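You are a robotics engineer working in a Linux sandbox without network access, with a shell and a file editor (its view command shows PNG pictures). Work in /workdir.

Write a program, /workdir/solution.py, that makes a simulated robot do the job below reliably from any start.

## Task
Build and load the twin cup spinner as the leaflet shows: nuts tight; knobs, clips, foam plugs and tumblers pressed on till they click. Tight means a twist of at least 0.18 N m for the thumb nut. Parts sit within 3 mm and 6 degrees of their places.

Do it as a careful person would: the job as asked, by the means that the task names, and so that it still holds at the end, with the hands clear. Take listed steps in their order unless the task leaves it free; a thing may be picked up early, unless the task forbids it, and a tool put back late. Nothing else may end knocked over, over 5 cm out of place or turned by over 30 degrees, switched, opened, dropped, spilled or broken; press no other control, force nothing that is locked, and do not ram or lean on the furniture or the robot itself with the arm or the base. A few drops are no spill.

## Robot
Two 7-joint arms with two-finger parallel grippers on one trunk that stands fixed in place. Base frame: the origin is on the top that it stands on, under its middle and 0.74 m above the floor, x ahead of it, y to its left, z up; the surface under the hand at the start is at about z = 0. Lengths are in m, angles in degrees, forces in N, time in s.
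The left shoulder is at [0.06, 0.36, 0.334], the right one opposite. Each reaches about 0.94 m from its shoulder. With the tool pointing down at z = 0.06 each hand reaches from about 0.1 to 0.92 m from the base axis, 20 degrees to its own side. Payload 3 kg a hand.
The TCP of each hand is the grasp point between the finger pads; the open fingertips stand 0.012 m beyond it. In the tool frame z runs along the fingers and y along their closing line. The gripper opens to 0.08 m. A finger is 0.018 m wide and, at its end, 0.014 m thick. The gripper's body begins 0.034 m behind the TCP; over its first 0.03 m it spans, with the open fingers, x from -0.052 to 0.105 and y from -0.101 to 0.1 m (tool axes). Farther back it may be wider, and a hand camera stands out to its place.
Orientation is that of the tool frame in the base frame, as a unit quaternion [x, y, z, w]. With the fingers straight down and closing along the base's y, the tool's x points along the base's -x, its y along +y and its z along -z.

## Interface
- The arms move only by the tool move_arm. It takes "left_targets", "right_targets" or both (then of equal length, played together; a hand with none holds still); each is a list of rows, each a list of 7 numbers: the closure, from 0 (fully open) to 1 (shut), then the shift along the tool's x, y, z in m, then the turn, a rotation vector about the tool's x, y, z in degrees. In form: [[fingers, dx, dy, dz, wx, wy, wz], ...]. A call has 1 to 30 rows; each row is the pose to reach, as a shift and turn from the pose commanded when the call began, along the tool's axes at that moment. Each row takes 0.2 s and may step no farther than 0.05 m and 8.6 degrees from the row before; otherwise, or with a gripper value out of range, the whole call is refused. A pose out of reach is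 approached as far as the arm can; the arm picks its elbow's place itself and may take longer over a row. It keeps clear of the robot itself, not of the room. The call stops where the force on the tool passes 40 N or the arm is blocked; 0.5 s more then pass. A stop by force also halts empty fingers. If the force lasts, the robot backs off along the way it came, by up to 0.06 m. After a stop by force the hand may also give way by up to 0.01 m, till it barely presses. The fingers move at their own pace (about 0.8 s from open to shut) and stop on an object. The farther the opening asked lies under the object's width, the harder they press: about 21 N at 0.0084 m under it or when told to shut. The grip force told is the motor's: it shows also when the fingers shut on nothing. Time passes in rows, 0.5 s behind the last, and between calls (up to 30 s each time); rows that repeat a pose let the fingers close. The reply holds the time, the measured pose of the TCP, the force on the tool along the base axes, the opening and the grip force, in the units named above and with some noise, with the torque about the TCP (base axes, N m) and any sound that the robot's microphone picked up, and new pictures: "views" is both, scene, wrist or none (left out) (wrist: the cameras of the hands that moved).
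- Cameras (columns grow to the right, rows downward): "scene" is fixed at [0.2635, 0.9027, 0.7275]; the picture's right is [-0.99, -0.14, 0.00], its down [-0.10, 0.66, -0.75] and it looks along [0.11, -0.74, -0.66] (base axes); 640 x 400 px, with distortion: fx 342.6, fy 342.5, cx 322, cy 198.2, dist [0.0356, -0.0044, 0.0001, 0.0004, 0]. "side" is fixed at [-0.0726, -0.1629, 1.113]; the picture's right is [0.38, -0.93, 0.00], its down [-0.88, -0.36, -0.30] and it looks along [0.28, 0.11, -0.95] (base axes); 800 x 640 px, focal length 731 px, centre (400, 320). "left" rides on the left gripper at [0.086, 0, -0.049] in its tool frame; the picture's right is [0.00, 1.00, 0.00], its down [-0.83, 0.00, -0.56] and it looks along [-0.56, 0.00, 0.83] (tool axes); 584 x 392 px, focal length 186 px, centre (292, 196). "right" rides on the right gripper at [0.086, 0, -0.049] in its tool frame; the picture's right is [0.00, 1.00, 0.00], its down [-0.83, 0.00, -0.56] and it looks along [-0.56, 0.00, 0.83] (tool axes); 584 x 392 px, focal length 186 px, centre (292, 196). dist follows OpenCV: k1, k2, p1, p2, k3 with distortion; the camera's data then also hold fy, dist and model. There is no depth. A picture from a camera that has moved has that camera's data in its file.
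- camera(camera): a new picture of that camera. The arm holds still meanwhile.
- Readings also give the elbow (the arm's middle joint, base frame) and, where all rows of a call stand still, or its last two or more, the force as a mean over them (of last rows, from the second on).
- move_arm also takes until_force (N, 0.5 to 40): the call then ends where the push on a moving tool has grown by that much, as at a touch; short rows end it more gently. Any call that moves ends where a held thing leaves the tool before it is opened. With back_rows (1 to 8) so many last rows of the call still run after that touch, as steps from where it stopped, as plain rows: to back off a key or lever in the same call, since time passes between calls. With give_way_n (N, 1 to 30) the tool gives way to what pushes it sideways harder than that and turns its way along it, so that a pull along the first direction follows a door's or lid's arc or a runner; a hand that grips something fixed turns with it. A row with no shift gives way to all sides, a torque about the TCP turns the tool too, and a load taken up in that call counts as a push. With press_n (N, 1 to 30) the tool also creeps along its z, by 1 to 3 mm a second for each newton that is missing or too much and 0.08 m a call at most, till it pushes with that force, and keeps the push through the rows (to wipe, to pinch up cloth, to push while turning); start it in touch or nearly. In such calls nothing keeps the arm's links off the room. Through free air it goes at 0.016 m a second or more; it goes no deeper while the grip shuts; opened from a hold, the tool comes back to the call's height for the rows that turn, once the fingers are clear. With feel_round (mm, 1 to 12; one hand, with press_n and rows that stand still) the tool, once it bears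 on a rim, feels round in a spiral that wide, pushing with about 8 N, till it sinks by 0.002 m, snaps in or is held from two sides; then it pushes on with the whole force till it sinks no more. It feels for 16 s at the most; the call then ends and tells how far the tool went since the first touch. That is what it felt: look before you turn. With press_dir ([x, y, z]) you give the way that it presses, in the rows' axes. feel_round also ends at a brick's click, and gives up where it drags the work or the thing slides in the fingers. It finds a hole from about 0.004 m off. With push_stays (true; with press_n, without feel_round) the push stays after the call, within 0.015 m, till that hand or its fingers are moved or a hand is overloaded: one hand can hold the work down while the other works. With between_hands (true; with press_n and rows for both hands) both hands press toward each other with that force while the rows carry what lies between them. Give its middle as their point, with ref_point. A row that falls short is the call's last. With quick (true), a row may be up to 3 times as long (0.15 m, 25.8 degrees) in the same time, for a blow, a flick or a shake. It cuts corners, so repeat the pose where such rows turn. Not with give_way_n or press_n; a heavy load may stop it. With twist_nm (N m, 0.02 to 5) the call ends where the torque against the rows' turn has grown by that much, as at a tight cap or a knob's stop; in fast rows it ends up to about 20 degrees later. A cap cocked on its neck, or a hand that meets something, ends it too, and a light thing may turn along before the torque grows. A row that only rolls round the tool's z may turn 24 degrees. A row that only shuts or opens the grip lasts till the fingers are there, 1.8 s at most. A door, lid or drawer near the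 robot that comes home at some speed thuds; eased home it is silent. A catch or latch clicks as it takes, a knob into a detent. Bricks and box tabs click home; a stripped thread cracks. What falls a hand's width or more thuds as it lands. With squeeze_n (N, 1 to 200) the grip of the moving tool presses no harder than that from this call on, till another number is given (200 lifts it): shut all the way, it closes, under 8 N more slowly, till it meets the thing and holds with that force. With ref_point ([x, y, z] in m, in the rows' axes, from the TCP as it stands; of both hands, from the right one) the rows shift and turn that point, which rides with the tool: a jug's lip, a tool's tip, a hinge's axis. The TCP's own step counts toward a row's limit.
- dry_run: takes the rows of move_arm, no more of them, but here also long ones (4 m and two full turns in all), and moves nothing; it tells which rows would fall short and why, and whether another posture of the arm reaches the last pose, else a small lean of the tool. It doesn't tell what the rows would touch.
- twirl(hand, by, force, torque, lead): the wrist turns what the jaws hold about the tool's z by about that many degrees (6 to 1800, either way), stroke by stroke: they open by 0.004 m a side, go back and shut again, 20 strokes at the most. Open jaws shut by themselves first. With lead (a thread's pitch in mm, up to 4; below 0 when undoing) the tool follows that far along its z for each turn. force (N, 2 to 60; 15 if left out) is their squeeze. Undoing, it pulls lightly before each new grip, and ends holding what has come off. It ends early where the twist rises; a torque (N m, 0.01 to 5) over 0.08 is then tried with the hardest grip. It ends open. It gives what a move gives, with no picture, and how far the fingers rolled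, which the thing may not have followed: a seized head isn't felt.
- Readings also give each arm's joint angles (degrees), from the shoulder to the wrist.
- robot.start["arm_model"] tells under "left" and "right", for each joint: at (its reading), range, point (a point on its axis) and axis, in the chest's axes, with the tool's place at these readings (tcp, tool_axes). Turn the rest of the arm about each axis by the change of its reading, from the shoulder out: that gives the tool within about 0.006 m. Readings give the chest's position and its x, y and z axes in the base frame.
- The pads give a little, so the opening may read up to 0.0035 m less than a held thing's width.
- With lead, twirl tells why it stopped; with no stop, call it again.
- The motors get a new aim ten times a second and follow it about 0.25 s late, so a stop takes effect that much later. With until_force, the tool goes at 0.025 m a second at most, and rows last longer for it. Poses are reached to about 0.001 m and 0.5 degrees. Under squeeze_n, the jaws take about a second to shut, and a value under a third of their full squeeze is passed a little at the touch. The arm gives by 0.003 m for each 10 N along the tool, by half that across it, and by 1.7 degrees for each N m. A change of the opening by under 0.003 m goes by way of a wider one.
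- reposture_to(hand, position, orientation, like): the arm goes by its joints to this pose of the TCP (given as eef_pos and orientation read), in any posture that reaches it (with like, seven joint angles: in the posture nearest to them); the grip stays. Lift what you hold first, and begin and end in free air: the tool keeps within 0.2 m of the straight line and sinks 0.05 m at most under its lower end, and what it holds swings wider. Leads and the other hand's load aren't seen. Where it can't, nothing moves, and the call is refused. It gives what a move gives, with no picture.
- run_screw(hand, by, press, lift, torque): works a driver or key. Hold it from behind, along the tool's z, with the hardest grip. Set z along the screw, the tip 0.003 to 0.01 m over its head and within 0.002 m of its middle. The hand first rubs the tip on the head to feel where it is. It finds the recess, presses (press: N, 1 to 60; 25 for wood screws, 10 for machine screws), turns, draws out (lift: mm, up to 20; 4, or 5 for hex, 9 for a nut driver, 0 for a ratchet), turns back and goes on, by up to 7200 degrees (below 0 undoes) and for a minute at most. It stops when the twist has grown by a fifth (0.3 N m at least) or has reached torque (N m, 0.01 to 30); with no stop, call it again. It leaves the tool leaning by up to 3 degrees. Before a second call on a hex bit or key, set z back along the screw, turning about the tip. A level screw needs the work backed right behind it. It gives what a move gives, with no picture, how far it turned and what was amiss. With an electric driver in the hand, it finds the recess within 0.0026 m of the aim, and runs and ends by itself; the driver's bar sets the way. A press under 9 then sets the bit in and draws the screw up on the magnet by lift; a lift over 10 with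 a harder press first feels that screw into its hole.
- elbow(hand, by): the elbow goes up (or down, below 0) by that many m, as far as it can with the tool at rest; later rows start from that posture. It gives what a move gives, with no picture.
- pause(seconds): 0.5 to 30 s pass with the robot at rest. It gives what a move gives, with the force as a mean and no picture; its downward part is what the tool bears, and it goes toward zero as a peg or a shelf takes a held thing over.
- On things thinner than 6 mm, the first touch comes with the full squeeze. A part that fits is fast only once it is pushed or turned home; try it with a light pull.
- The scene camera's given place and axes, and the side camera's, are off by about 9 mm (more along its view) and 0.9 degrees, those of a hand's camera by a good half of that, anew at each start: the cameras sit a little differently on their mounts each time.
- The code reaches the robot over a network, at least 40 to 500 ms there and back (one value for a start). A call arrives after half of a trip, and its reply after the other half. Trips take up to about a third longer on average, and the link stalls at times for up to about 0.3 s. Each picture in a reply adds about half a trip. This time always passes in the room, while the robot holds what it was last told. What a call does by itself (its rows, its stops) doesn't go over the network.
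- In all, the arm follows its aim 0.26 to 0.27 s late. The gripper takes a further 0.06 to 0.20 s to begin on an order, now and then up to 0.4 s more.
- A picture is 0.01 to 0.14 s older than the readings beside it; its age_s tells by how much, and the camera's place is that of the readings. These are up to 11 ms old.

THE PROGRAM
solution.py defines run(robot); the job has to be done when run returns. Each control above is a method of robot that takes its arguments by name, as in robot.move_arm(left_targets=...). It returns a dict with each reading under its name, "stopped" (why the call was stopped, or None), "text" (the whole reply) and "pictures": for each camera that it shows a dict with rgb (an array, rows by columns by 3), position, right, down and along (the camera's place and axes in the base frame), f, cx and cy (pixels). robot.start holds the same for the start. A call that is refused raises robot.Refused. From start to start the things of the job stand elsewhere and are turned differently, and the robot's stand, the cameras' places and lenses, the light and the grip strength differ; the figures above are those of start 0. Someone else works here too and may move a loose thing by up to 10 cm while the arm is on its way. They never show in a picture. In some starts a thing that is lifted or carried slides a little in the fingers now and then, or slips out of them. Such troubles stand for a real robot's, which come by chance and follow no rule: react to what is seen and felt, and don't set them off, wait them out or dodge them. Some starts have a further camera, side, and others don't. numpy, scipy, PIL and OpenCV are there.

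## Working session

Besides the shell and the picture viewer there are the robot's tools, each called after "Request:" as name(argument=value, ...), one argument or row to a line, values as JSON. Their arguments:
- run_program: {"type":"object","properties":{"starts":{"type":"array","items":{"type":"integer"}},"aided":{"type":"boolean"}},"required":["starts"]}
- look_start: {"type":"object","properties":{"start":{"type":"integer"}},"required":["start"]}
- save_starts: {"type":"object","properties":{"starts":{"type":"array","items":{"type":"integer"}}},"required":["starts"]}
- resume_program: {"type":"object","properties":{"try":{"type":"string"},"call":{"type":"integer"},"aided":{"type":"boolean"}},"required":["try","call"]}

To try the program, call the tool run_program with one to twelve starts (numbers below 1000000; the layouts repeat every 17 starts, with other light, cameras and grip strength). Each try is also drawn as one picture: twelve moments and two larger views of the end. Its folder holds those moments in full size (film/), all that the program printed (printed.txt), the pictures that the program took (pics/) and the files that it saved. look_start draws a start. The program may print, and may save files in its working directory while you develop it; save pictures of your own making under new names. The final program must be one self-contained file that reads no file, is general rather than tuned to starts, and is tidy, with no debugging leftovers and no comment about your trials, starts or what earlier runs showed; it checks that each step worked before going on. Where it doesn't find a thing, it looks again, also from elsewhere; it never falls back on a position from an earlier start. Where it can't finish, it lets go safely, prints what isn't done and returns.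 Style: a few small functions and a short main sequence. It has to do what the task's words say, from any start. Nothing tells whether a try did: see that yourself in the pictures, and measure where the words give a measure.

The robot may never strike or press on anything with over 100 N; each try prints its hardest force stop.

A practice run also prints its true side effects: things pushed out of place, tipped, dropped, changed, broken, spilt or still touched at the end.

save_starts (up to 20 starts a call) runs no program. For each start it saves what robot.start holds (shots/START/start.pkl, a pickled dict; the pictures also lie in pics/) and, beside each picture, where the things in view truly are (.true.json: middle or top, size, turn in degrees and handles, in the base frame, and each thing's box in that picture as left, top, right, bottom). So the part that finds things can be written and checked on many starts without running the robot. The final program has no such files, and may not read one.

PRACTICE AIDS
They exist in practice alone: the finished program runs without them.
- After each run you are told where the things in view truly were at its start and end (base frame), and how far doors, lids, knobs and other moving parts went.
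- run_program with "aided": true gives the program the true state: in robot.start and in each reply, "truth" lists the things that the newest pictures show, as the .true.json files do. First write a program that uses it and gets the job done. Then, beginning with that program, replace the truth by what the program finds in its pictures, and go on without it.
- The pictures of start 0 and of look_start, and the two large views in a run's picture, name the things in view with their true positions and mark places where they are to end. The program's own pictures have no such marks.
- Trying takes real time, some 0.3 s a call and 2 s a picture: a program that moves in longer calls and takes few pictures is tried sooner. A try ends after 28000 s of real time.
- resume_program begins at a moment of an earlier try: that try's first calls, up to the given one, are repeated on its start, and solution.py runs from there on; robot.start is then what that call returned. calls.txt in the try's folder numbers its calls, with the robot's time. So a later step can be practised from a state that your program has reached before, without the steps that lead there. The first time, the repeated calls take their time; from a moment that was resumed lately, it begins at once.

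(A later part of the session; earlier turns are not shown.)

```bash
cd /workdir && cat src/50_vision.py
```

```text
# ---------------------------------------------------------------- seeing

ON_BENCH = (8, 8, 0, 0, 0, 8)  # how far a fit may shift and turn a thing


COLOURS = {  # tests on the tints of red and blue and on the lightness
    'gold': lambda r, b, light: (r > 0.02) & (b < -0.09) & (r < 0.03 - b),
    'red': lambda r, b, light: (r > 0.4) & (b < 0.22 * r) & (b > -0.5 * r),
    'pink': lambda r, b, light: (r > 0.25) & (b > 0.22 * r),
    'green': lambda r, b, light: (r < -0.15) & (b < -0.1),
    'blue': lambda r, b, light: (b - r > 0.09) & (r < 0) & (b > 0),
    'black': lambda r, b, light: (light < -0.5) & (np.hypot(r, b) < 0.16),
    'white': lambda r, b, light: (light > -0.9) & (np.hypot(r, b) < 0.08),
}


def grain(tones):
    """Per pixel, how plainly an edge passes, with twice its normal's angle as the phase."""
    smooth = cv2.GaussianBlur(tones, (0, 0), 0.7)
    dx, dy = (cv2.Sobel(smooth, -1, k, 1 - k, scale=1 / 8) for k in (1, 0))
    xx, xy, yy = (cv2.GaussianBlur(a @ np.ones(3, np.float32), (0, 0), 0.8) for a in (dx * dx, dx * dy, dy * dy))
    return (xx - yy + 2j * xy) / (xx + yy + 0.05)


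def facing(normals):
    """What to multiply the grain by, so that edges with these normals count as one."""
    return (normals[..., 0] - 1j * normals[..., 1]) ** 2


class Picture:
    """A hand camera's picture and where the hand was."""

    def __init__(self, arm, shot):
        self.arm, self.gap, self.rgb, self.focal = arm, arm.gap, shot['rgb'], shot['f']
        self.middle = np.array([shot['cx'], shot['cy']]) - 0.5
        self.tool = axes_pose(np.zeros(3), unit(np.array(shot['right'])), unit(np.array(shot['along']))) @ inv(CAMERA)
        self.tool[:3, 3] = arm.pose[:3, 3]
        half = arm.gap / 2
        fingers = [Solid(12, y, z) for thick, z in ((18, (-12, 14)), (33, (-36, -8)))
                   for y in mirrored((half - 1.5, half + thick))]
        self.hand = Thing('hand', Shape(Solid(25, 105, (-100, -32)), *fingers), self.tool)

    @property
    def camera(self):
        return self.tool @ self.arm.mount

    @cached_property
    def tones(self):
        return np.sqrt(self.rgb.astype(np.float32) + 4)

    @cached_property
    def grain(self):
        return grain(self.tones)

    @cached_property
    def clear(self):
        """Per pixel, whether the view goes past the hand."""
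        rows, columns = np.mgrid[2:self.rgb.shape[0]:4, 2:self.rgb.shape[1]:4]
        rays = np.c_[(np.c_[columns.ravel(), rows.ravel()] - self.middle) / self.focal, np.ones(rows.size)]
        seen = self.shows(apply(self.camera, 300 * rays)).reshape(rows.shape)
        return cv2.resize(seen.astype(np.float32), self.rgb.shape[1::-1])

    @cached_property
    def tints(self):
        """Per pixel, the logarithms of red and of blue against green, and of the lightness, all against the bench."""
        red, green, blue = np.log(cv2.GaussianBlur(self.rgb.astype(np.float32), (0, 0), 0.8) + 8).transpose(2, 0, 1)
        tints = np.dstack([red - green, blue - green, (red + green + blue) / 3])
        upper = tints[:300:4, ::4].reshape(-1, 3)
        return tints - np.median(upper[norm(upper[:, :2], axis=1) < 0.25], 0)

    def project(self, points):
        local = apply(inv(self.camera), points)
        return self.focal * local[..., :2] / np.maximum(local[..., 2:], 1) + self.middle

    def sample(self, field, pixels):
        columns, rows = np.moveaxis(np.rint(pixels).astype(int), -1, 0)
        return field[rows.clip(0, field.shape[0] - 1), columns.clip(0, field.shape[1] - 1)]

    def shows(self, points, hiders=()):
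        """Which points lie in the picture, with neither the hand nor these things in front."""
        pixels, eye = self.project(points), self.camera[:3, 3]
        seen = ((pixels > 4) & (pixels < np.array(self.rgb.shape[1::-1]) - 5)).all(1)
        rays = unit(points - eye)
        for thing in (self.hand, *hiders):
            to_local, offset = inv(thing.pose), thing.centre - eye
            near = seen & (offset @ offset - (rays @ offset) ** 2 < norm(thing.shape.size / 2) ** 2)
            if near.any():
                seen[near] = ~thing.shape.hides(apply(to_local, points[near]), apply(to_local, eye)[0])
        return seen

    def outline(self, shape, place, hiders=()):
        """The visible edge points of a shape at a place, with their pixels and normals in the picture."""
        points, tangents = shape.edges(apply(inv(place), self.camera[:3, 3])[0])
        points, tangents = apply(place, points), tangents @ place[:3, :3].T
        seen = self.shows(points, hiders)
        return self.trace(points[seen], tangents[seen])

    def pads(self):
        """The same for the sharp edges of the dark pads on the hand's own fingers."""
        points = np.array([(9, y, 8.95) for y in np.arange(1.5, 8, 0.5)] + [(9, 9.35, z) for z in np.arange(-4.5, 8)])
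        points, tangents = points + self.gap / 2 * Y, np.where(points[:, 2:] > 8, Y, Z)
        return self.trace(apply(self.tool, np.vstack([points, points * (1, -1, 1)])),
                          np.vstack([tangents, tangents]) @ self.tool[:3, :3].T)

    def trace(self, points, tangents):
        pixels = self.project(points)
        return points, pixels, unit(self.project(points + tangents) - pixels)[:, ::-1] * (1, -1)

    def edge_offsets(self, pixels, normals, reach):
        """How far along each normal the likeliest edge lies, and how plain it is (0 to 1)."""
        steps = np.arange(-reach - 2, reach + 2.1, 0.5)
        line = pixels[:, None] + steps[:, None] * normals[:, None]
        beside = (normals[:, ::-1] * (1, -1))[:, None]
        profile = sum(cv2.remap(self.tones, (line + k * beside).astype(np.float32), None, cv2.INTER_CUBIC,
                                borderMode=cv2.BORDER_REPLICATE) for k in (-1, 0, 1)) / 3
        slope = norm(cv2.filter2D(profile, -1, np.array([[-0.1, -0.3, -0.35, 0, 0.35, 0.3, 0.1]])), axis=2)
        before, here, after = slope[:, 3:-5], slope[:, 4:-4], slope[:, 5:-3]
        merit = np.where((here >= before) & (here > after), np.minimum(here, 2), 0)
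        best = np.arange(len(merit)), (merit * np.exp(-1.4 * (steps[4:-4] / reach) ** 2)).argmax(1)
        fine = (before - after)[best] / 4 / np.minimum((before - 2 * here + after)[best], -1e-6)
        return steps[4:-4][best[1]] + fine.clip(-0.5, 0.5), ((merit[best] - 0.1) / 0.5).clip(0, 1)


def fit(thing, pictures, play=ON_BENCH, hiders=(), reaches=(5, 3, 2, 1.5), axes=np.eye(3), calibrate=()):
    """Moves a thing with its riders, and the mounts of the listed arms' cameras, till its edges match the pictures.

    Returns the share of its edges that is found there."""
    play = np.r_[play, [5, 5, 5, 0.6, 0.6, 0.6] * len(calibrate)]
    total, found = np.zeros(len(play)), 0.0
    for reach in reaches:
        rows, offsets, weights, centre = [], [], [], thing.centre
        for picture, piece in itertools.product(pictures, [thing] + thing.riders + [None] * bool(calibrate and reach < 6)):
            points, pixels, normals = picture.pads() if piece is None else picture.outline(
                piece.shape, piece.pose, [hider for hider in hiders if hider is not piece])
            if len(points) < 8:
                continue
            camera = picture.camera
            local = apply(inv(camera), points)
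            pull = np.c_[normals, -(normals * local[:, :2]).sum(1) / local[:, 2]] * picture.focal / local[:, 2:]
            world = pull @ camera[:3, :3].T * (piece is not None)
            mount = -np.c_[pull, np.radians(np.cross(local, pull))]
            rows.append(np.hstack([world @ axes, np.radians(np.cross(points - centre, world)) @ axes]
                                  + [mount * (arm is picture.arm) for arm in calibrate]) * play)
            offset, weight = picture.edge_offsets(pixels, normals, reach)
            offsets.append(offset), weights.append(weight)
        if not rows:
            return 0.0
        rows, offsets, weights = map(np.concatenate, (rows, offsets, weights))
        step = np.zeros(len(play))
        for _ in range(8):
            trust = weights / (1 + ((offsets - rows @ step) * 4 / reach) ** 2)
            step = np.linalg.solve(rows.T * trust @ rows + np.eye(len(play)), rows.T @ (trust * offsets) - total)
        total += step
        found = np.mean(weights * np.exp(-(offsets - rows @ step) ** 2))
        shift, turn, *mounts = (step * play).reshape(-1, 3)
        thing.pose = pose(axes @ shift) @ turn_about(centre, axes @ turn) @ thing.pose
        for k, arm in enumerate(calibrate):
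            arm.mount = arm.mount @ pose(*mounts[2 * k:2 * k + 2])
    return found


def likeness(thing, pictures, hiders=()):
    """How well a thing's edges and colours match the pictures (0 to 1); None if they show too little of it."""
    edges, colours = [], []
    for picture in pictures:
        points, pixels, normals = picture.outline(thing.shape, thing.pose, hiders)
        edges.append((picture.sample(picture.grain, pixels) * facing(normals)).real)
        for colour, points in thing.shape.patches:
            points = points[~thing.shape.hides(points, apply(inv(thing.pose), picture.camera[:3, 3])[0])]
            points = apply(thing.pose, points)
            tints = picture.sample(picture.tints, picture.project(points[picture.shows(points, hiders)]))
            colours.append((colour, COLOURS[colour](*tints.T)))
    shares = [np.concatenate([hits for c, hits in colours if c == colour]) for colour in {c for c, _ in colours}]
    edges = np.concatenate(edges)
    if len(edges) < 25 or not any(map(len, shares)):
        return None
    return edges.mean() * min(1.0, *(hits.mean() / 0.55 for hits in shares if len(hits)))


class Overhead:
    """Pictures of a patch of the bench, merged into views from straight above for any height."""

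    def __init__(self, pictures, low, high, step=3.0):
        self.pictures, self.step, self.layers = pictures, step, {}
        self.grid = np.stack(np.meshgrid(*(np.arange(a, b, step) for a, b in zip(low, high)), 0), -1)[:, :, 0]

    def layer(self, height, colour=None):
        """The share of the pictures that show this colour at this height, or else the grain there."""
        if (height, colour) not in self.layers:
            points, total, weights = self.grid + height * Z, 0, 1e-3
            for picture in self.pictures:
                pixels = picture.project(points).astype(np.float32)
                weight = cv2.remap(picture.clear, pixels, None, cv2.INTER_LINEAR)
                weight *= (300 / norm(points - picture.camera[:3, 3], axis=-1)) ** 2
                view = cv2.remap(picture.tints if colour else picture.tones, pixels, None, cv2.INTER_LINEAR)
                total = total + weight * (COLOURS[colour](*view.transpose(2, 0, 1)) if colour else grain(view))
                weights = weights + weight
            self.layers[height, colour] = (total / (weights + 0.15)).astype(np.float32 if colour else np.complex64)
        return self.layers[height, colour]

    def gather(self, points, cells, colour=None):
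        """The layers' values at these points (rows) round each cell (columns)."""
        offsets = np.rint(points[:, :2] / self.step).astype(int) @ (1, self.grid.shape[1])
        return np.array([self.layer(height, colour).take(cells + offset, mode='clip')
                         for height, offset in zip(np.rint(points[:, 2] / 5) * 5, offsets)])

    def places(self, shape, rest, span, count):
        """The poses in which a shape, resting so and turned by up to the span, best matches from above."""
        points, tangents = shape.edges(apply(inv(rest), 3000 * Z)[0])
        up, tangents = rest[2, :3], tangents @ rest[:3, :3].T
        top = np.flatnonzero((abs(tangents[:, 2]) < 0.5) & (shape.distance(points + 2.5 * up) > 0.05))
        top = top[::len(top) // 90 + 1]
        points, normals = apply(rest, points[top]), np.cross(tangents[top], Z)
        colour, patch = min(shape.patches, key=lambda entry: entry[0] in ('white', 'black'))
        patch = apply(rest, patch[:14])
        reach = int(norm(points[:, :2], axis=1).max() / self.step) + 1
        busy = cv2.blur(abs(self.layer(np.rint(points[:, 2].max() / 5) * 5)), (2 * reach, 2 * reach))
        cells, found = np.flatnonzero(busy > 0.04), []
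        for yaw in np.arange(0, span + 0.1, np.degrees(3 * self.step / norm(shape.size[:2]))):
            turn = pose(turn=yaw * Z)
            score = self.gather(apply(turn, patch), cells, colour).mean(0)
            near, score = cells[score > 0.3], score[score > 0.3].clip(max=0.6)
            score *= (facing(apply(turn, normals)) @ self.gather(apply(turn, points), near)).real / len(points)
            found += [(score[k], near[k], turn) for k in np.argsort(-score)[:60] if score[k] > 0.04]
        places, probes = [], shape.skin[::len(shape.skin) // 40 + 1]
        for score, cell, turn in sorted(found, key=lambda entry: -entry[0])[:600]:
            place = turn @ rest
            place[:3, 3] += self.grid.reshape(-1, 3)[cell]
            if len(places) < count and all(shape.distance(apply(inv(p) @ place, probes)).max() > 8 for p in places):
                places.append(place)
        return places


def overlap(thing, others):
    points = np.vstack([thing.shape.skin[::3], [solid.centre for solid in thing.shape.solids]])
    return clearance(apply(thing.pose, points)[None], others)[0] < -3 or any(
        norm(thing.centre - other.centre) < 15 for other in others)


def search(shape, view, known, count=1, rests=(np.eye(4),), span=360, least=0.25):
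    """The best matches of a shape that stand clear of the known things and of each other."""
    matches = []
    for rest in rests:
        for place in view.places(shape, rest, span, 2 * count + 4):
            thing = Thing('match', shape, place)
            if not overlap(thing, known):
                fit(thing, view.pictures, hiders=known, reaches=(1.3 * view.step, 3, 2))
                matches.append((likeness(thing, view.pictures, known) or 0, thing))
    found = []
    for score, thing in sorted(matches, key=lambda match: -match[0]):
        thing.score = score
        if score > least and len(found) < count and not overlap(thing, known + found):
            found.append(thing)
    return found
```

```bash
cd /workdir && cat src/60_plan.py
```

```text
# ---------------------------------------------------------------- planning a move

SET_DOWN = 8 * Z


class Way:
    """Tool poses from free air down to a part or its place, the posture to start in, and the fingers' opening."""

    def __init__(self, site, k, arm, cost, posture):
        self.part, self.grasp, self.path, self.gap = site.part, site.holds[site.groups[k]], site.paths[k], site.gaps[k]
        self.arm, self.cost, self.posture, self.entry = arm, cost, posture, site.entry
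        self.place = site.seats[k] @ inv(self.grasp.tool)


def lifts(cell, tools, part, lowest):
    """How far to rise from these poses so that hand and load pass over whatever stands near."""
    near = [thing for thing in cell.parts if thing.pose is not None and thing is not part
            and norm((thing.centre - tools[:, :3, 3].mean(0))[:2]) < 260]
    ceiling = max([apply(thing.pose, thing.shape.corners)[:, 2].max() for thing in near] + [20]) + 25
    return np.maximum(ceiling - np.minimum(apply(tools, hand_points(40)[::12])[..., 2].min(1), lowest), 55)


def hand_costs(cell, paths, gaps, part):
    """What it costs to bring the hand along each path, for want of room; infinite if there is too little."""
    flat = [thing for thing in cell.obstacles(part) if thing.name in ('bench', 'plate')]
    others = [thing for thing in cell.obstacles(part) if thing not in flat]
    costs = np.full(len(paths), np.inf)
    for gap in set(gaps):
        live = np.flatnonzero((gaps == gap) & (paths[:, -1, 2, 2] < 0.05) & (abs(paths[:, -1, 2, 1]) < 0.5))
        for stride, steps in ((9, [-1]), (1, [-1]), (2, range(1, paths.shape[1] - 1))):
            for chunk in np.array_split(live, len(live) * len(steps) // (60 * stride) + 1) if len(live) else ():
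                points = apply(paths[chunk][:, steps], hand_points(gap)[::stride]).reshape(len(chunk), -1, 3)
                room = clearance(points, others)
                cost = np.where((room > 1.5) & (clearance(points, flat) > 1.5), 4 * np.maximum(10 - room, 0), np.inf)
                costs[chunk] = cost if stride == 9 else np.maximum(costs[chunk], cost)
            live = live[np.isfinite(costs[live])]
    return costs


def usable_grasps(part, holds=None):
    """Of these grasps, or of those that suit how the part lies, the ones that touch it with the pads alone."""
    return [grasp for grasp in holds or (part.toppled and part.kind.spares) or part.kind.grasps
            if part.shape.distance(apply(grasp.tool, hand_points(grasp.width + 5))).min() > 1.8]


def rocked(seat, grasp, part):
    """The tool's pose for letting go of a part; if it is low and the hand would lie too flat, it is left to rock down."""
    lean = np.degrees(np.arctan2(-seat[2, 0], -seat[2, 2]))
    if -48 < lean < 21 or apply(seat @ inv(grasp.tool), part.shape.corners)[:, 2].max() > 45:
        return seat
    tipped = turn_about(seat[:3, 3] * (1, 1, 0), np.clip(lean - np.clip(lean, -48, 21), -19, 19) * seat[:3, 1]) @ seat
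    heights = apply(np.array([seat, tipped]) @ inv(grasp.tool), part.shape.skin)[..., 2].min(1)
    return raised(tipped, heights[0] - heights[1])


class Site:
    """The paths by which a hand gets at a part in some pose: down, then against the entry, then round by a sweep."""

    def __init__(self, cell, part, holds, place, entry=0 * Z, sweep=0):
        seats = (place @ part.kind.turns @ np.array([grasp.tool for grasp in holds])[:, None]).reshape(-1, 4, 4)
        self.part, self.holds, self.seats, self.entry, self.known = part, holds, seats, entry, {}
        self.groups = np.repeat(np.arange(len(holds)), len(part.kind.turns))
        if entry is SET_DOWN:
            seats = np.array([rocked(seat, holds[k], part) for seat, k in zip(seats, self.groups)])
        entries = pose(entry) @ seats
        heights = lifts(cell, entries, part, apply(pose(entry) @ place, part.shape.skin)[:, 2].min())
        stops = [raised(entries, height) for height in (heights, (heights + 22) / 2, 22, 0)]
        stops += [pose(entry / 2) @ seats, seats] if entry.any() else []
        stops += [turn_about(place[:3, 3], -turn * Z) @ seats for turn in np.linspace(0, sweep, 5)[1:] if sweep]
        self.paths, self.gaps = np.stack(stops, 1), np.array([grasp.width + 7.0 for grasp in holds])[self.groups]
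        self.costs = hand_costs(cell, self.paths, self.gaps, part)
        if not entry.any():
            roomy = np.flatnonzero(np.isfinite(self.costs))
            roomy = roomy[hand_costs(cell, self.paths[roomy], self.gaps[roomy] + 9, part) < self.costs[roomy] + 12]
            self.gaps[roomy] += 9
            self.costs[roomy] -= 12
        self.costs += np.array([grasp.cost / 2 for grasp in holds])[self.groups]
        self.open = set(self.groups[np.isfinite(self.costs)])

    def ways(self, arm, wanted=None):
        """An arm's ways along the open paths, with any grasp or with the wanted ones."""
        key = (arm, *sorted(wanted or self.open))
            live = np.flatnonzero(np.isfinite(self.costs) & np.isin(self.groups, key[1:]))
            paths, costs = self.paths[live], self.costs[live]
            for tool in arm.failures:
                apart = (inv(tool) @ paths[:, 3] - np.eye(4))[:, :3] / (0.6, 0.6, 0.6, 30)
                costs += 70 * np.exp(-(apart ** 2).sum((1, 2)))
            costs, postures, which = arm.ways(paths, costs, self.groups[live])
            self.known[key] = [Way(self, k, arm, cost, posture) for k, cost, posture in zip(live[which], costs, postures)]

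    def best_way(self, arms):
        ways = [way for arm in arms for way in self.ways(arm)]
        return min(ways, key=lambda way: way.cost + distance_in_joints(way.posture, way.arm.posture), default=None)


def plan_move(cell, source, target):
    """The cheapest move from one site to another by either arm: its cost and its two ways, which may be None."""
    best, shared = (np.inf, None, None), source.open & target.open
    for arm in sorted(cell.arms, key=lambda arm: abs(norm((target.paths[0, -1, :3, 3] - arm.points[1])[:2]) - 480)):
        takes = source.ways(arm, shared) if shared and best[0] > 80 else []
        puts = target.ways(arm, {source.holds.index(way.grasp) for way in takes}) if takes else []
        if puts:
            first, last = (np.array([way.posture for way in ways]) for ways in (takes, puts))
            costs = np.array([[a.cost + b.cost if a.grasp is b.grasp else np.inf for b in puts] for a in takes])
            costs += distance_in_joints(first[:, None], last) + 0.3 * distance_in_joints(first, arm.posture)[:, None]
            i, j = np.unravel_index(costs.argmin(), costs.shape)
            best = min(best, (costs[i, j], takes[i], puts[j]), key=lambda move: move[0])
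    return best


def bench_places(cell, part, near, rest):
    """Poses in which a part could rest so on a free spot of the bench, first those near a point."""
    spots = np.array(list(itertools.product(range(180, 620, 30), range(-900, 700, 30), [0.0])))
    others, outline = [thing for thing in cell.obstacles(part) if thing.name != 'bench'], apply(rest, part.shape.corners)
    room = clearance(spots[:, None] + 3 * Z, others, norm(np.ptp(outline, axis=0)[:2]) / 2)
    cramped = np.maximum(330 - cdist(spots, [arm.points[1] * (1, 1, 0) for arm in cell.arms]).min(1), 0)
    taken = []
    for spot in spots[room > 12][np.argsort((norm(spots - near, axis=1) - 8 * room + 3 * cramped)[room > 12])]:
        if len(taken) < 8 and all(norm(spot - other) > 110 for other in taken):
            taken.append(spot)
    return [pose(spot, yaw * Z) @ pose(-outline.mean(0) * (1, 1, 0)) @ rest for spot in taken
            for yaw in range(0, 360 // (part.kind.folds if abs(rest[2, 2]) > 0.9 else 1), 45)]


def rim_places(cell, part, near):
    """Poses in which a collar arm lies on the bench with its shank on the plate's rim, where it rolls onto a flat."""
    places = [cell.plate.pose @ axes_pose(point * (1, 1, 0), np.cross(tangent, Z), Z) @ pose(turn=yaw * Z)
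              @ pose((74, 0, 14.75), -1.4 * Y) for point, tangent in zip(RIM, RIM_TANGENTS)
              for yaw in (0, -30, 30)]
    points, taken = apply(np.array(places), part.shape.skin), []
    room = clearance(points, [thing for thing in cell.standing(part) if thing is not cell.plate])
    room[clearance(points + 3 * Z, [cell.plate]) < 2.5] = 0
    for k in np.argsort(norm(points.mean(1) - near, axis=1) - 8 * room):
        if room[k] > 6 and all(abs(points[k] - points[other]).max() > 50 for other in taken):
            taken.append(k)
    return [places[k] for k in taken]


def free_places(cell, part, near):
    """For each way of putting a part aside, the best first, its poses at the free places."""
    if isinstance(part.kind, ArmKind):
        return [rim_places(cell, part, near), bench_places(cell, part, near, part.kind.rests[1])]
    return [bench_places(cell, part, near, rest) for rest in part.kind.rests]


def awry(cell, part, place):
    """By how many quarter turns a part must be righted; one for a collar arm that may have rolled."""
    if not isinstance(part.kind, ArmKind):
        return int(place[2, 2] < 0.85) + int(place[2, 2] < -0.4)
    shank, collar = apply(inv(cell.plate.pose) @ place, np.array([(-81, 0, 0), (14.5, 0, 0)]))
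    on_rack = abs(shank[2] - RACK_HEIGHT) < 4 and abs(collar[2] - RACK_HEIGHT) < 4
    return int(not on_rack and not (abs(PLATE.distance(shank) - 6) < 0.7 and abs(collar[2] - 15) < 1))


def holds_for(part, holds, place):
    """Those grasps in which the hand stays above the bench when it puts the part down so."""
    return [grasp for grasp in holds if any(
        apply(rocked(place @ turn @ grasp.tool, grasp, part), hand_points(grasp.width + 7))[:, 2].min() > 1.5
        for turn in part.kind.turns[::(part.kind.folds + 1) // 2])]


def set_asides(cell, part, holds, lie, accept):
    """Moves that take a part from where it lies to such free places as are acceptable."""
    source = Site(cell, part, holds, lie)
    holds = [holds[k] for k in source.open] if source.best_way(cell.arms) else []
    for places in free_places(cell, part, lie[:3, 3]) if holds else ():
        places = [place for place in places if accept(place)]
        fitting = places and holds_for(part, holds, places[0])
        source = fitting and Site(cell, part, fitting, lie)
        for place in places if source and source.best_way(cell.arms) else ():
            yield plan_move(cell, source, Site(cell, part, fitting, place, SET_DOWN))


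def cheapest(moves, enough):
    """The cheapest of some moves; the search ends early, and the longer it lasts the less it asks."""
    best = (np.inf, None, None)
    for count, move in enumerate(moves):
        best = min(best, move, key=lambda move: move[0])
        if best[0] < enough + 15 * count:
            break
    return best


def rightings(cell, part, holds, lie):
    """Moves that put a part that lies awry down in a better way."""
    return set_asides(cell, part, holds, lie, lambda place: awry(cell, part, place) < awry(cell, part, lie))


def shiftings(cell, part, holds):
    """Moves that take a part that lies awry to a free place where it can be righted."""
    for move in set_asides(cell, part, holds, part.pose, lambda place: awry(cell, part, place)):
        if move[1] and cheapest(itertools.islice(rightings(cell, part, holds, move[2].place), 20), 500)[1]:
            yield move


def relays(cell, source, target, direct):
    """First moves to free places from where a part gets to its place, if that may beat the direct move."""
    part, ideal = source.part, target.best_way(cell.arms)
    worthwhile = ideal and (not direct[1] or direct[2].cost > ideal.cost + 50) and source.best_way(cell.arms)
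    for place in free_places(cell, part, (part.centre + target.seats[0, :3, 3]) / 2)[0] if worthwhile else ():
        relay = Site(cell, part, source.holds, place)
        later = plan_move(cell, relay, target)[0] if source.open & relay.open else np.inf
        if later < direct[0]:
            cost, first, second = plan_move(cell, source, Site(cell, part, source.holds, place, SET_DOWN))
            yield later + 0.3 * cost, first, second


def removals(cell, part, point):
    """Moves that take a loose part away from a point."""
    return set_asides(cell, part, usable_grasps(part), part.pose, lambda place: norm(place[:3, 3] - point) > 200
                      and awry(cell, part, place) <= awry(cell, part, part.pose))


def clearings(cell, point, *but):
    """Moves that take a loose part away from near a point."""
    loose = [part for part in cell.parts if part.place is None and part not in but]
    for part in sorted(loose, key=lambda part: norm(part.centre - point) - part.shape.size[2]):
        if norm(part.centre - point) < 170:
            yield from removals(cell, part, point)


def plan_strokes(cell, nut, seat):
    """The way to a nut that best combines room for the arm with a wide sweep for the hand, and that sweep; or None."""
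    holds = [Grasp(pose(turn=turn * Z) @ grasp.tool, grasp.width, grasp.cost)
             for grasp in usable_grasps(nut) for turn in (0, 7.5)]
    best = (np.inf, None, None)
    for sweep, handicap in ((75, 0), (60, 25), (45, 55), (30, 100), (22, 135), (15, 180)):
        if handicap < best[0]:
            way = Site(cell, nut, holds, seat, NUT_TRAVEL * Z, sweep).best_way(cell.arms)
            best = min(best, (way.cost + handicap, way, sweep), key=lambda entry: entry[0]) if way else best
    return best[1:]
```

```bash
cd /workdir && cat src/70_survey.py
```

```text
# ---------------------------------------------------------------- looking round

AROUND = [(0, 0, 270, 0, 0), (-110, 50, 250, -20, 0), (70, -100, 250, 0, -20), (70, 110, 250, 0, 20),
          (-80, -110, 270, 0, 0), (150, 0, 290, 30, 0), (0, 200, 300, 0, 30), (0, -200, 300, 0, -30)]


def look(arm):
    return Picture(arm, arm.cell.robot.camera(camera=arm.name)['pictures'][arm.name])


def view(arms, eye, target):
    """A picture of a target from this eye, by whichever of the arms gets there best; None if none does."""
    sight = unit(target - eye)
    camera = axes_pose(eye, unit(np.cross(sight, Y + 0.01)), sight)
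    tools = np.array([camera @ pose(turn=roll * Z) @ inv(pose(CAMERA[:3, 3], -22 * Y)) for roll in range(0, 360, 20)])
    options = [(arm, *arm.best_posture(tools)) for arm in arms if not arm.load]
    for arm, _, posture, tool in sorted(options, key=lambda o: o[1] + distance_in_joints(o[0].other.posture, o[0].other.home)):
        if posture is not None:
            try:
                arm.go(posture, tool)
                return look(arm)
            except Trouble as trouble:
                print('Looking from elsewhere:', trouble)
    return None


def views(arms, centre, stations, count):
    """So many pictures from stations round a centre, each given by the eye's offset and the target's."""
    pictures = (view(arms, centre + station[:3], centre + (*station[3:], 0)) for station in np.array(stations, float))
    found = list(itertools.islice(filter(None, pictures), count))
    if not found:
        raise Trouble('no camera gets there')
    return found


def block(name, x, y, top):
    return Thing(name, Shape(Solid(x, y, (0, top))), pose())


def edge_response(pictures, lines, along):
    """How plainly each line (a row of points on the bench) shows as an edge."""
    total, count, points = 0, 20, lines.reshape(-1, 3)
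    for picture in pictures:
        seen = picture.shows(points) & (norm(points - picture.camera[:3, 3], axis=1) < 850)
        pixels = picture.project(points)
        response = -(picture.sample(picture.grain, pixels) * facing(unit(picture.project(points + along) - pixels))).real
        total, count = (a + b.reshape(len(lines), -1).sum(1) for a, b in ((total, response * seen), (count, seen)))
    return total / count


def find_walls(cell, pictures):
    """Takes a wall to stand behind the bench's far edge and beside its right one; near by, where no edge shows."""
    middle = cell.plate.pose[:3, 3] * (1, 1, 0)
    for name, outward, along, span, offsets in (('back', X, Y, (220, 700), np.r_[-600:-230:15, 230:600:15]),
                                                ('side', -Y, X, (430, 800), np.r_[-300:330:15])):
        distances = np.arange(*span, 2.0)
        response = edge_response(pictures, middle + distances[:, None, None] * outward + offsets[:, None] * along, along)
        distance = distances[response.argmax()] if response.max() > 0.15 else span[0]
        cell.room[name] = Thing('wall', WALL, axes_pose(middle + distance * outward, outward, Z))


def find_plate(cell):
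    """Looks the bench over from high up and returns the pictures once they show the plate."""
    pictures = []
    for x, y in ((330, 0), (330, 300), (480, -150)):
        for arm, side in zip(cell.arms, (100, -330)):
            pictures += filter(None, [view([arm], np.array([x, y + side, 420.0]), np.array([x + 20, y + side, 0.0]))])
        found = search(PLATE, Overhead(pictures, (0, -900), (800, 700), 6), [], least=0.2) if pictures else []
        if found:
            cell.plate.pose = found[0].pose
            return pictures
    raise Trouble('the plate was not found')


def calibrate(cell, pictures):
    """Finds the cameras' mounts and the plate's pose together, and settles which end of the plate is which."""
    trials = []
    for start in (cell.plate.pose, cell.plate.pose @ pose(turn=180 * Z)):
        cell.plate.pose = start
        for arm in cell.arms:
            arm.mount = CAMERA
        found = fit(cell.plate, pictures, (8, 8, 0, 0, 0, 4), reaches=(10, 7, 5, 3, 2, 1.5, 1.5), calibrate=cell.arms)
        trials.append((found, cell.plate.pose, [arm.mount for arm in cell.arms]))
    found, cell.plate.pose, mounts = max(trials, key=lambda trial: trial[0])
    for arm, mount in zip(cell.arms, mounts):
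        arm.mount = mount
    if found < 0.3:
        raise Trouble('the plate does not match its model')


def find_leaflet(cell, pictures):
    middle, rests = cell.plate.pose[:2, 3], [pose(turn=yaw * Z) @ LEAN for yaw in (-4, 0, 4)]
    found = search(LEAFLET, Overhead(pictures, middle + (0, -300), middle + (400, 300), 5), [cell.plate], 1, rests, 0)
    if not found:
        raise Trouble('the leaflet was not found')
    cell.room['leaflet'] = Thing('leaflet', LEAFLET_STAND, found[0].pose)


def find_parts(cell, overheads):
    """Looks in views from above for the parts that are astray, standing as they come."""
    for name in SEARCH_ORDER:
        kind, wanted = KINDS[name], [part for part in cell.parts if part.astray and part.name == name]
        known, found, span = cell.standing(), [], 0 if kind.folds == ROUND else 360 // kind.folds
        for overhead in overheads if wanted else ():
            found += search(kind.shape, overhead, known + found, len(wanted), kind.rests[:1], span, 0.6 * kind.likeness)
            if sum(match.score > 0.8 * kind.likeness for match in found) >= len(wanted):
                overheads = sorted(overheads, key=lambda other: other is not overhead)
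                break
        for part, match in zip(wanted, sorted(found, key=lambda match: -match.score)):
            part.pose, part.astray = match.pose, False


def scan_sides(cell, shift=0):
    """Views from above of the bench on either side of the plate."""
    overheads = []
    for side in (1, -1):
        centre = np.array([360 + shift, cell.plate.pose[1, 3] + 370 * side, 0])
        stations = np.array([(0, -170, 265, 0, -40), (-20, -20, 335, 0, 0), (-130, 30, 290, -140, 0),
                             (90, 50, 280, 60, 0), (190, -30, 290, 190, 0), (-90, 60, 280, -70, 0)]) * (1, side, 1, 1, side)
        overheads.append(Overhead(views(cell.arms, centre, stations, 5), (40, centre[1] - 290), (740, centre[1] + 290)))
    return overheads


def survey(cell):
    """Finds the plate, the walls, the leaflet and all the parts."""
    cell.room = {'unseen': block('unseen', (100, 2000), 2000, 135), 'leaflet': block('leaflet', (400, 2000), 2000, 280),
                 'back': block('wall', (680, 2000), 2000, 2000), 'side': block('wall', 2000, (-2000, -530), 2000)}
    cell.choose_homes()
    pictures = find_plate(cell)
    x, y = cell.plate.pose[:2, 3]
    find_walls(cell, pictures)
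    pictures += views(cell.arms, np.array([x, y, 0]), [(0, dy, 380, 0, -450) for dy in (-60, 40, -160, 140)], 1)
    find_walls(cell, pictures)
    cell.room['leaflet'] = block('leaflet', (x + 200, 2000), (y - 300, y + 300), 270)
    stations = np.array([(-30, 60, 260, 0, 0), (50, -100, 240, 0, 0), (-80, 200, 240, 0, 50), (0, 280, 260, 0, 60),
                         (-60, -40, 300, 0, 0), (40, 140, 300, 0, 0)])
    close = [picture for arm, side in zip(cell.arms, (1, -1))
             for picture in views([arm], np.array([x, y, 0]), stations * (1, side, 1, 1, side), 3)]
    calibrate(cell, close)
    find_leaflet(cell, close)
    cell.parts = [Part(name) for name, _ in leaflet_steps()]
    for shift in (0, -50):
        overheads = scan_sides(cell, shift)
        pictures += [picture for overhead in overheads for picture in overhead.pictures]
        find_walls(cell, pictures)
        find_parts(cell, overheads + [Overhead(close, (60, y - 200), (740, y + 200))])
        if not any(part.astray for part in cell.parts):
            break
    else:
        raise Trouble('not found: ' + ', '.join(part.name for part in cell.parts if part.astray))
    first, second = (part.pose for part in cell.parts if 'arm' in part.name)
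    cell.room['rack'] = Thing('rack', RACK, pose((second - first)[:3, 3] / 2 - first[2, 3] * Z) @ first)
    del cell.room['unseen']
    cell.choose_homes()


def guesses(part, overhead, known):
    """Poses that a stray part may be near, each with whether it would lie flat on the bench or the plate there."""
    kind, across = part.kind, unit(np.cross(part.pose[:3, np.argmax(part.shape.size)], Z + 0.01 * X))
    for rest, height in itertools.product(kind.rests[:2] if kind.ends_alike else kind.rests, (0, 7)):
        span = 0 if kind.folds == ROUND and abs(rest[2, 2]) > 0.9 else 360
        for place in overhead.places(kind.shape, raised(rest, height), span, 5):
            if not overlap(Thing(part.name, kind.shape, raised(place, 4)), known):
                yield place, True
    for drop, tilt in itertools.product(range(-8, 90, 8), (0, -12, 12, -24, 24)):
        below = raised(turn_about(part.centre, tilt * across) @ part.pose, -drop)
        if apply(below, kind.shape.skin)[:, 2].min() > -5:
            places = overhead.places(kind.shape, pose(-below[:3, 3] * (1, 1, 0)) @ below, 0, 4)
            for place in [below] * (not tilt) + [place for place in places if norm((place - below)[:2, 3]) < 90][:1]:
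                yield place, False


def find_stray(cell, part, overhead):
    """The likeness and the pose of the best match for a part that may lie in any way; plain poses are preferred."""
    known, matches = cell.standing(cell.room['rack']), [(0, None)]
    twins = [other for other in known if other.name == part.name]
    for place, flat in guesses(part, overhead, known):
        thing = Thing(part.name, part.shape, place)
        for play, handicap in ((ON_BENCH, 0), ((8, 8, 8, 0, 0, 8), 0.04), ((4, 4, 4, 8, 8, 4), 0.08))[not flat:]:
            fit(thing, overhead.pictures, play, known, (5, 3, 2))
            score = likeness(thing, overhead.pictures, known) or 0
            if apply(thing.pose, part.shape.skin)[:, 2].min() > -3 and not overlap(thing, twins):
                matches.append((score - handicap, thing.pose))
            if score < 0.25 * part.kind.likeness:
                break
    return max(matches, key=lambda match: match[0])


def find_moved_plate(cell, overhead):
    """The likeness and the pose of the best match for the plate, which is taken not to have turned end for end."""
    for match in search(PLATE, overhead, []):
        half_turn = 180 * Z * (match.pose[:3, 0] @ cell.plate.pose[:3, 0] < 0)
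        match.pose = match.pose @ pose(turn=half_turn)
        return fit(match, overhead.pictures, hiders=cell.plate.riders), match.pose
    return 0, None


def seek(cell, thing):
    """Finds a thing that has been moved or dropped: near where it last was, or else anywhere on the bench."""
    centre, plate = thing.centre * (1, 1, 0), thing is cell.plate
    cell.room['unseen'] = block('unseen', centre[0] + np.array([-200, 200]), centre[1] + np.array([-200, 200]), 135)
    try:
        for wide in (False, True):
            overheads = scan_sides(cell) if wide else [
                Overhead(views(cell.arms, centre, AROUND, 4), centre[:2] - 280, centre[:2] + 280, 6 if plate else 3)]
            score, place = max((find_moved_plate(cell, overhead) if plate else find_stray(cell, thing, overhead)
                                for overhead in overheads), key=lambda match: match[0])
            if score > 0.55 * thing.kind.likeness:
                thing.pose, thing.astray, thing.maybe_reversed = place, False, thing.kind.ends_alike
                return
    finally:
        del cell.room['unseen']
    raise Trouble(f'the {thing.name} is lost')
```

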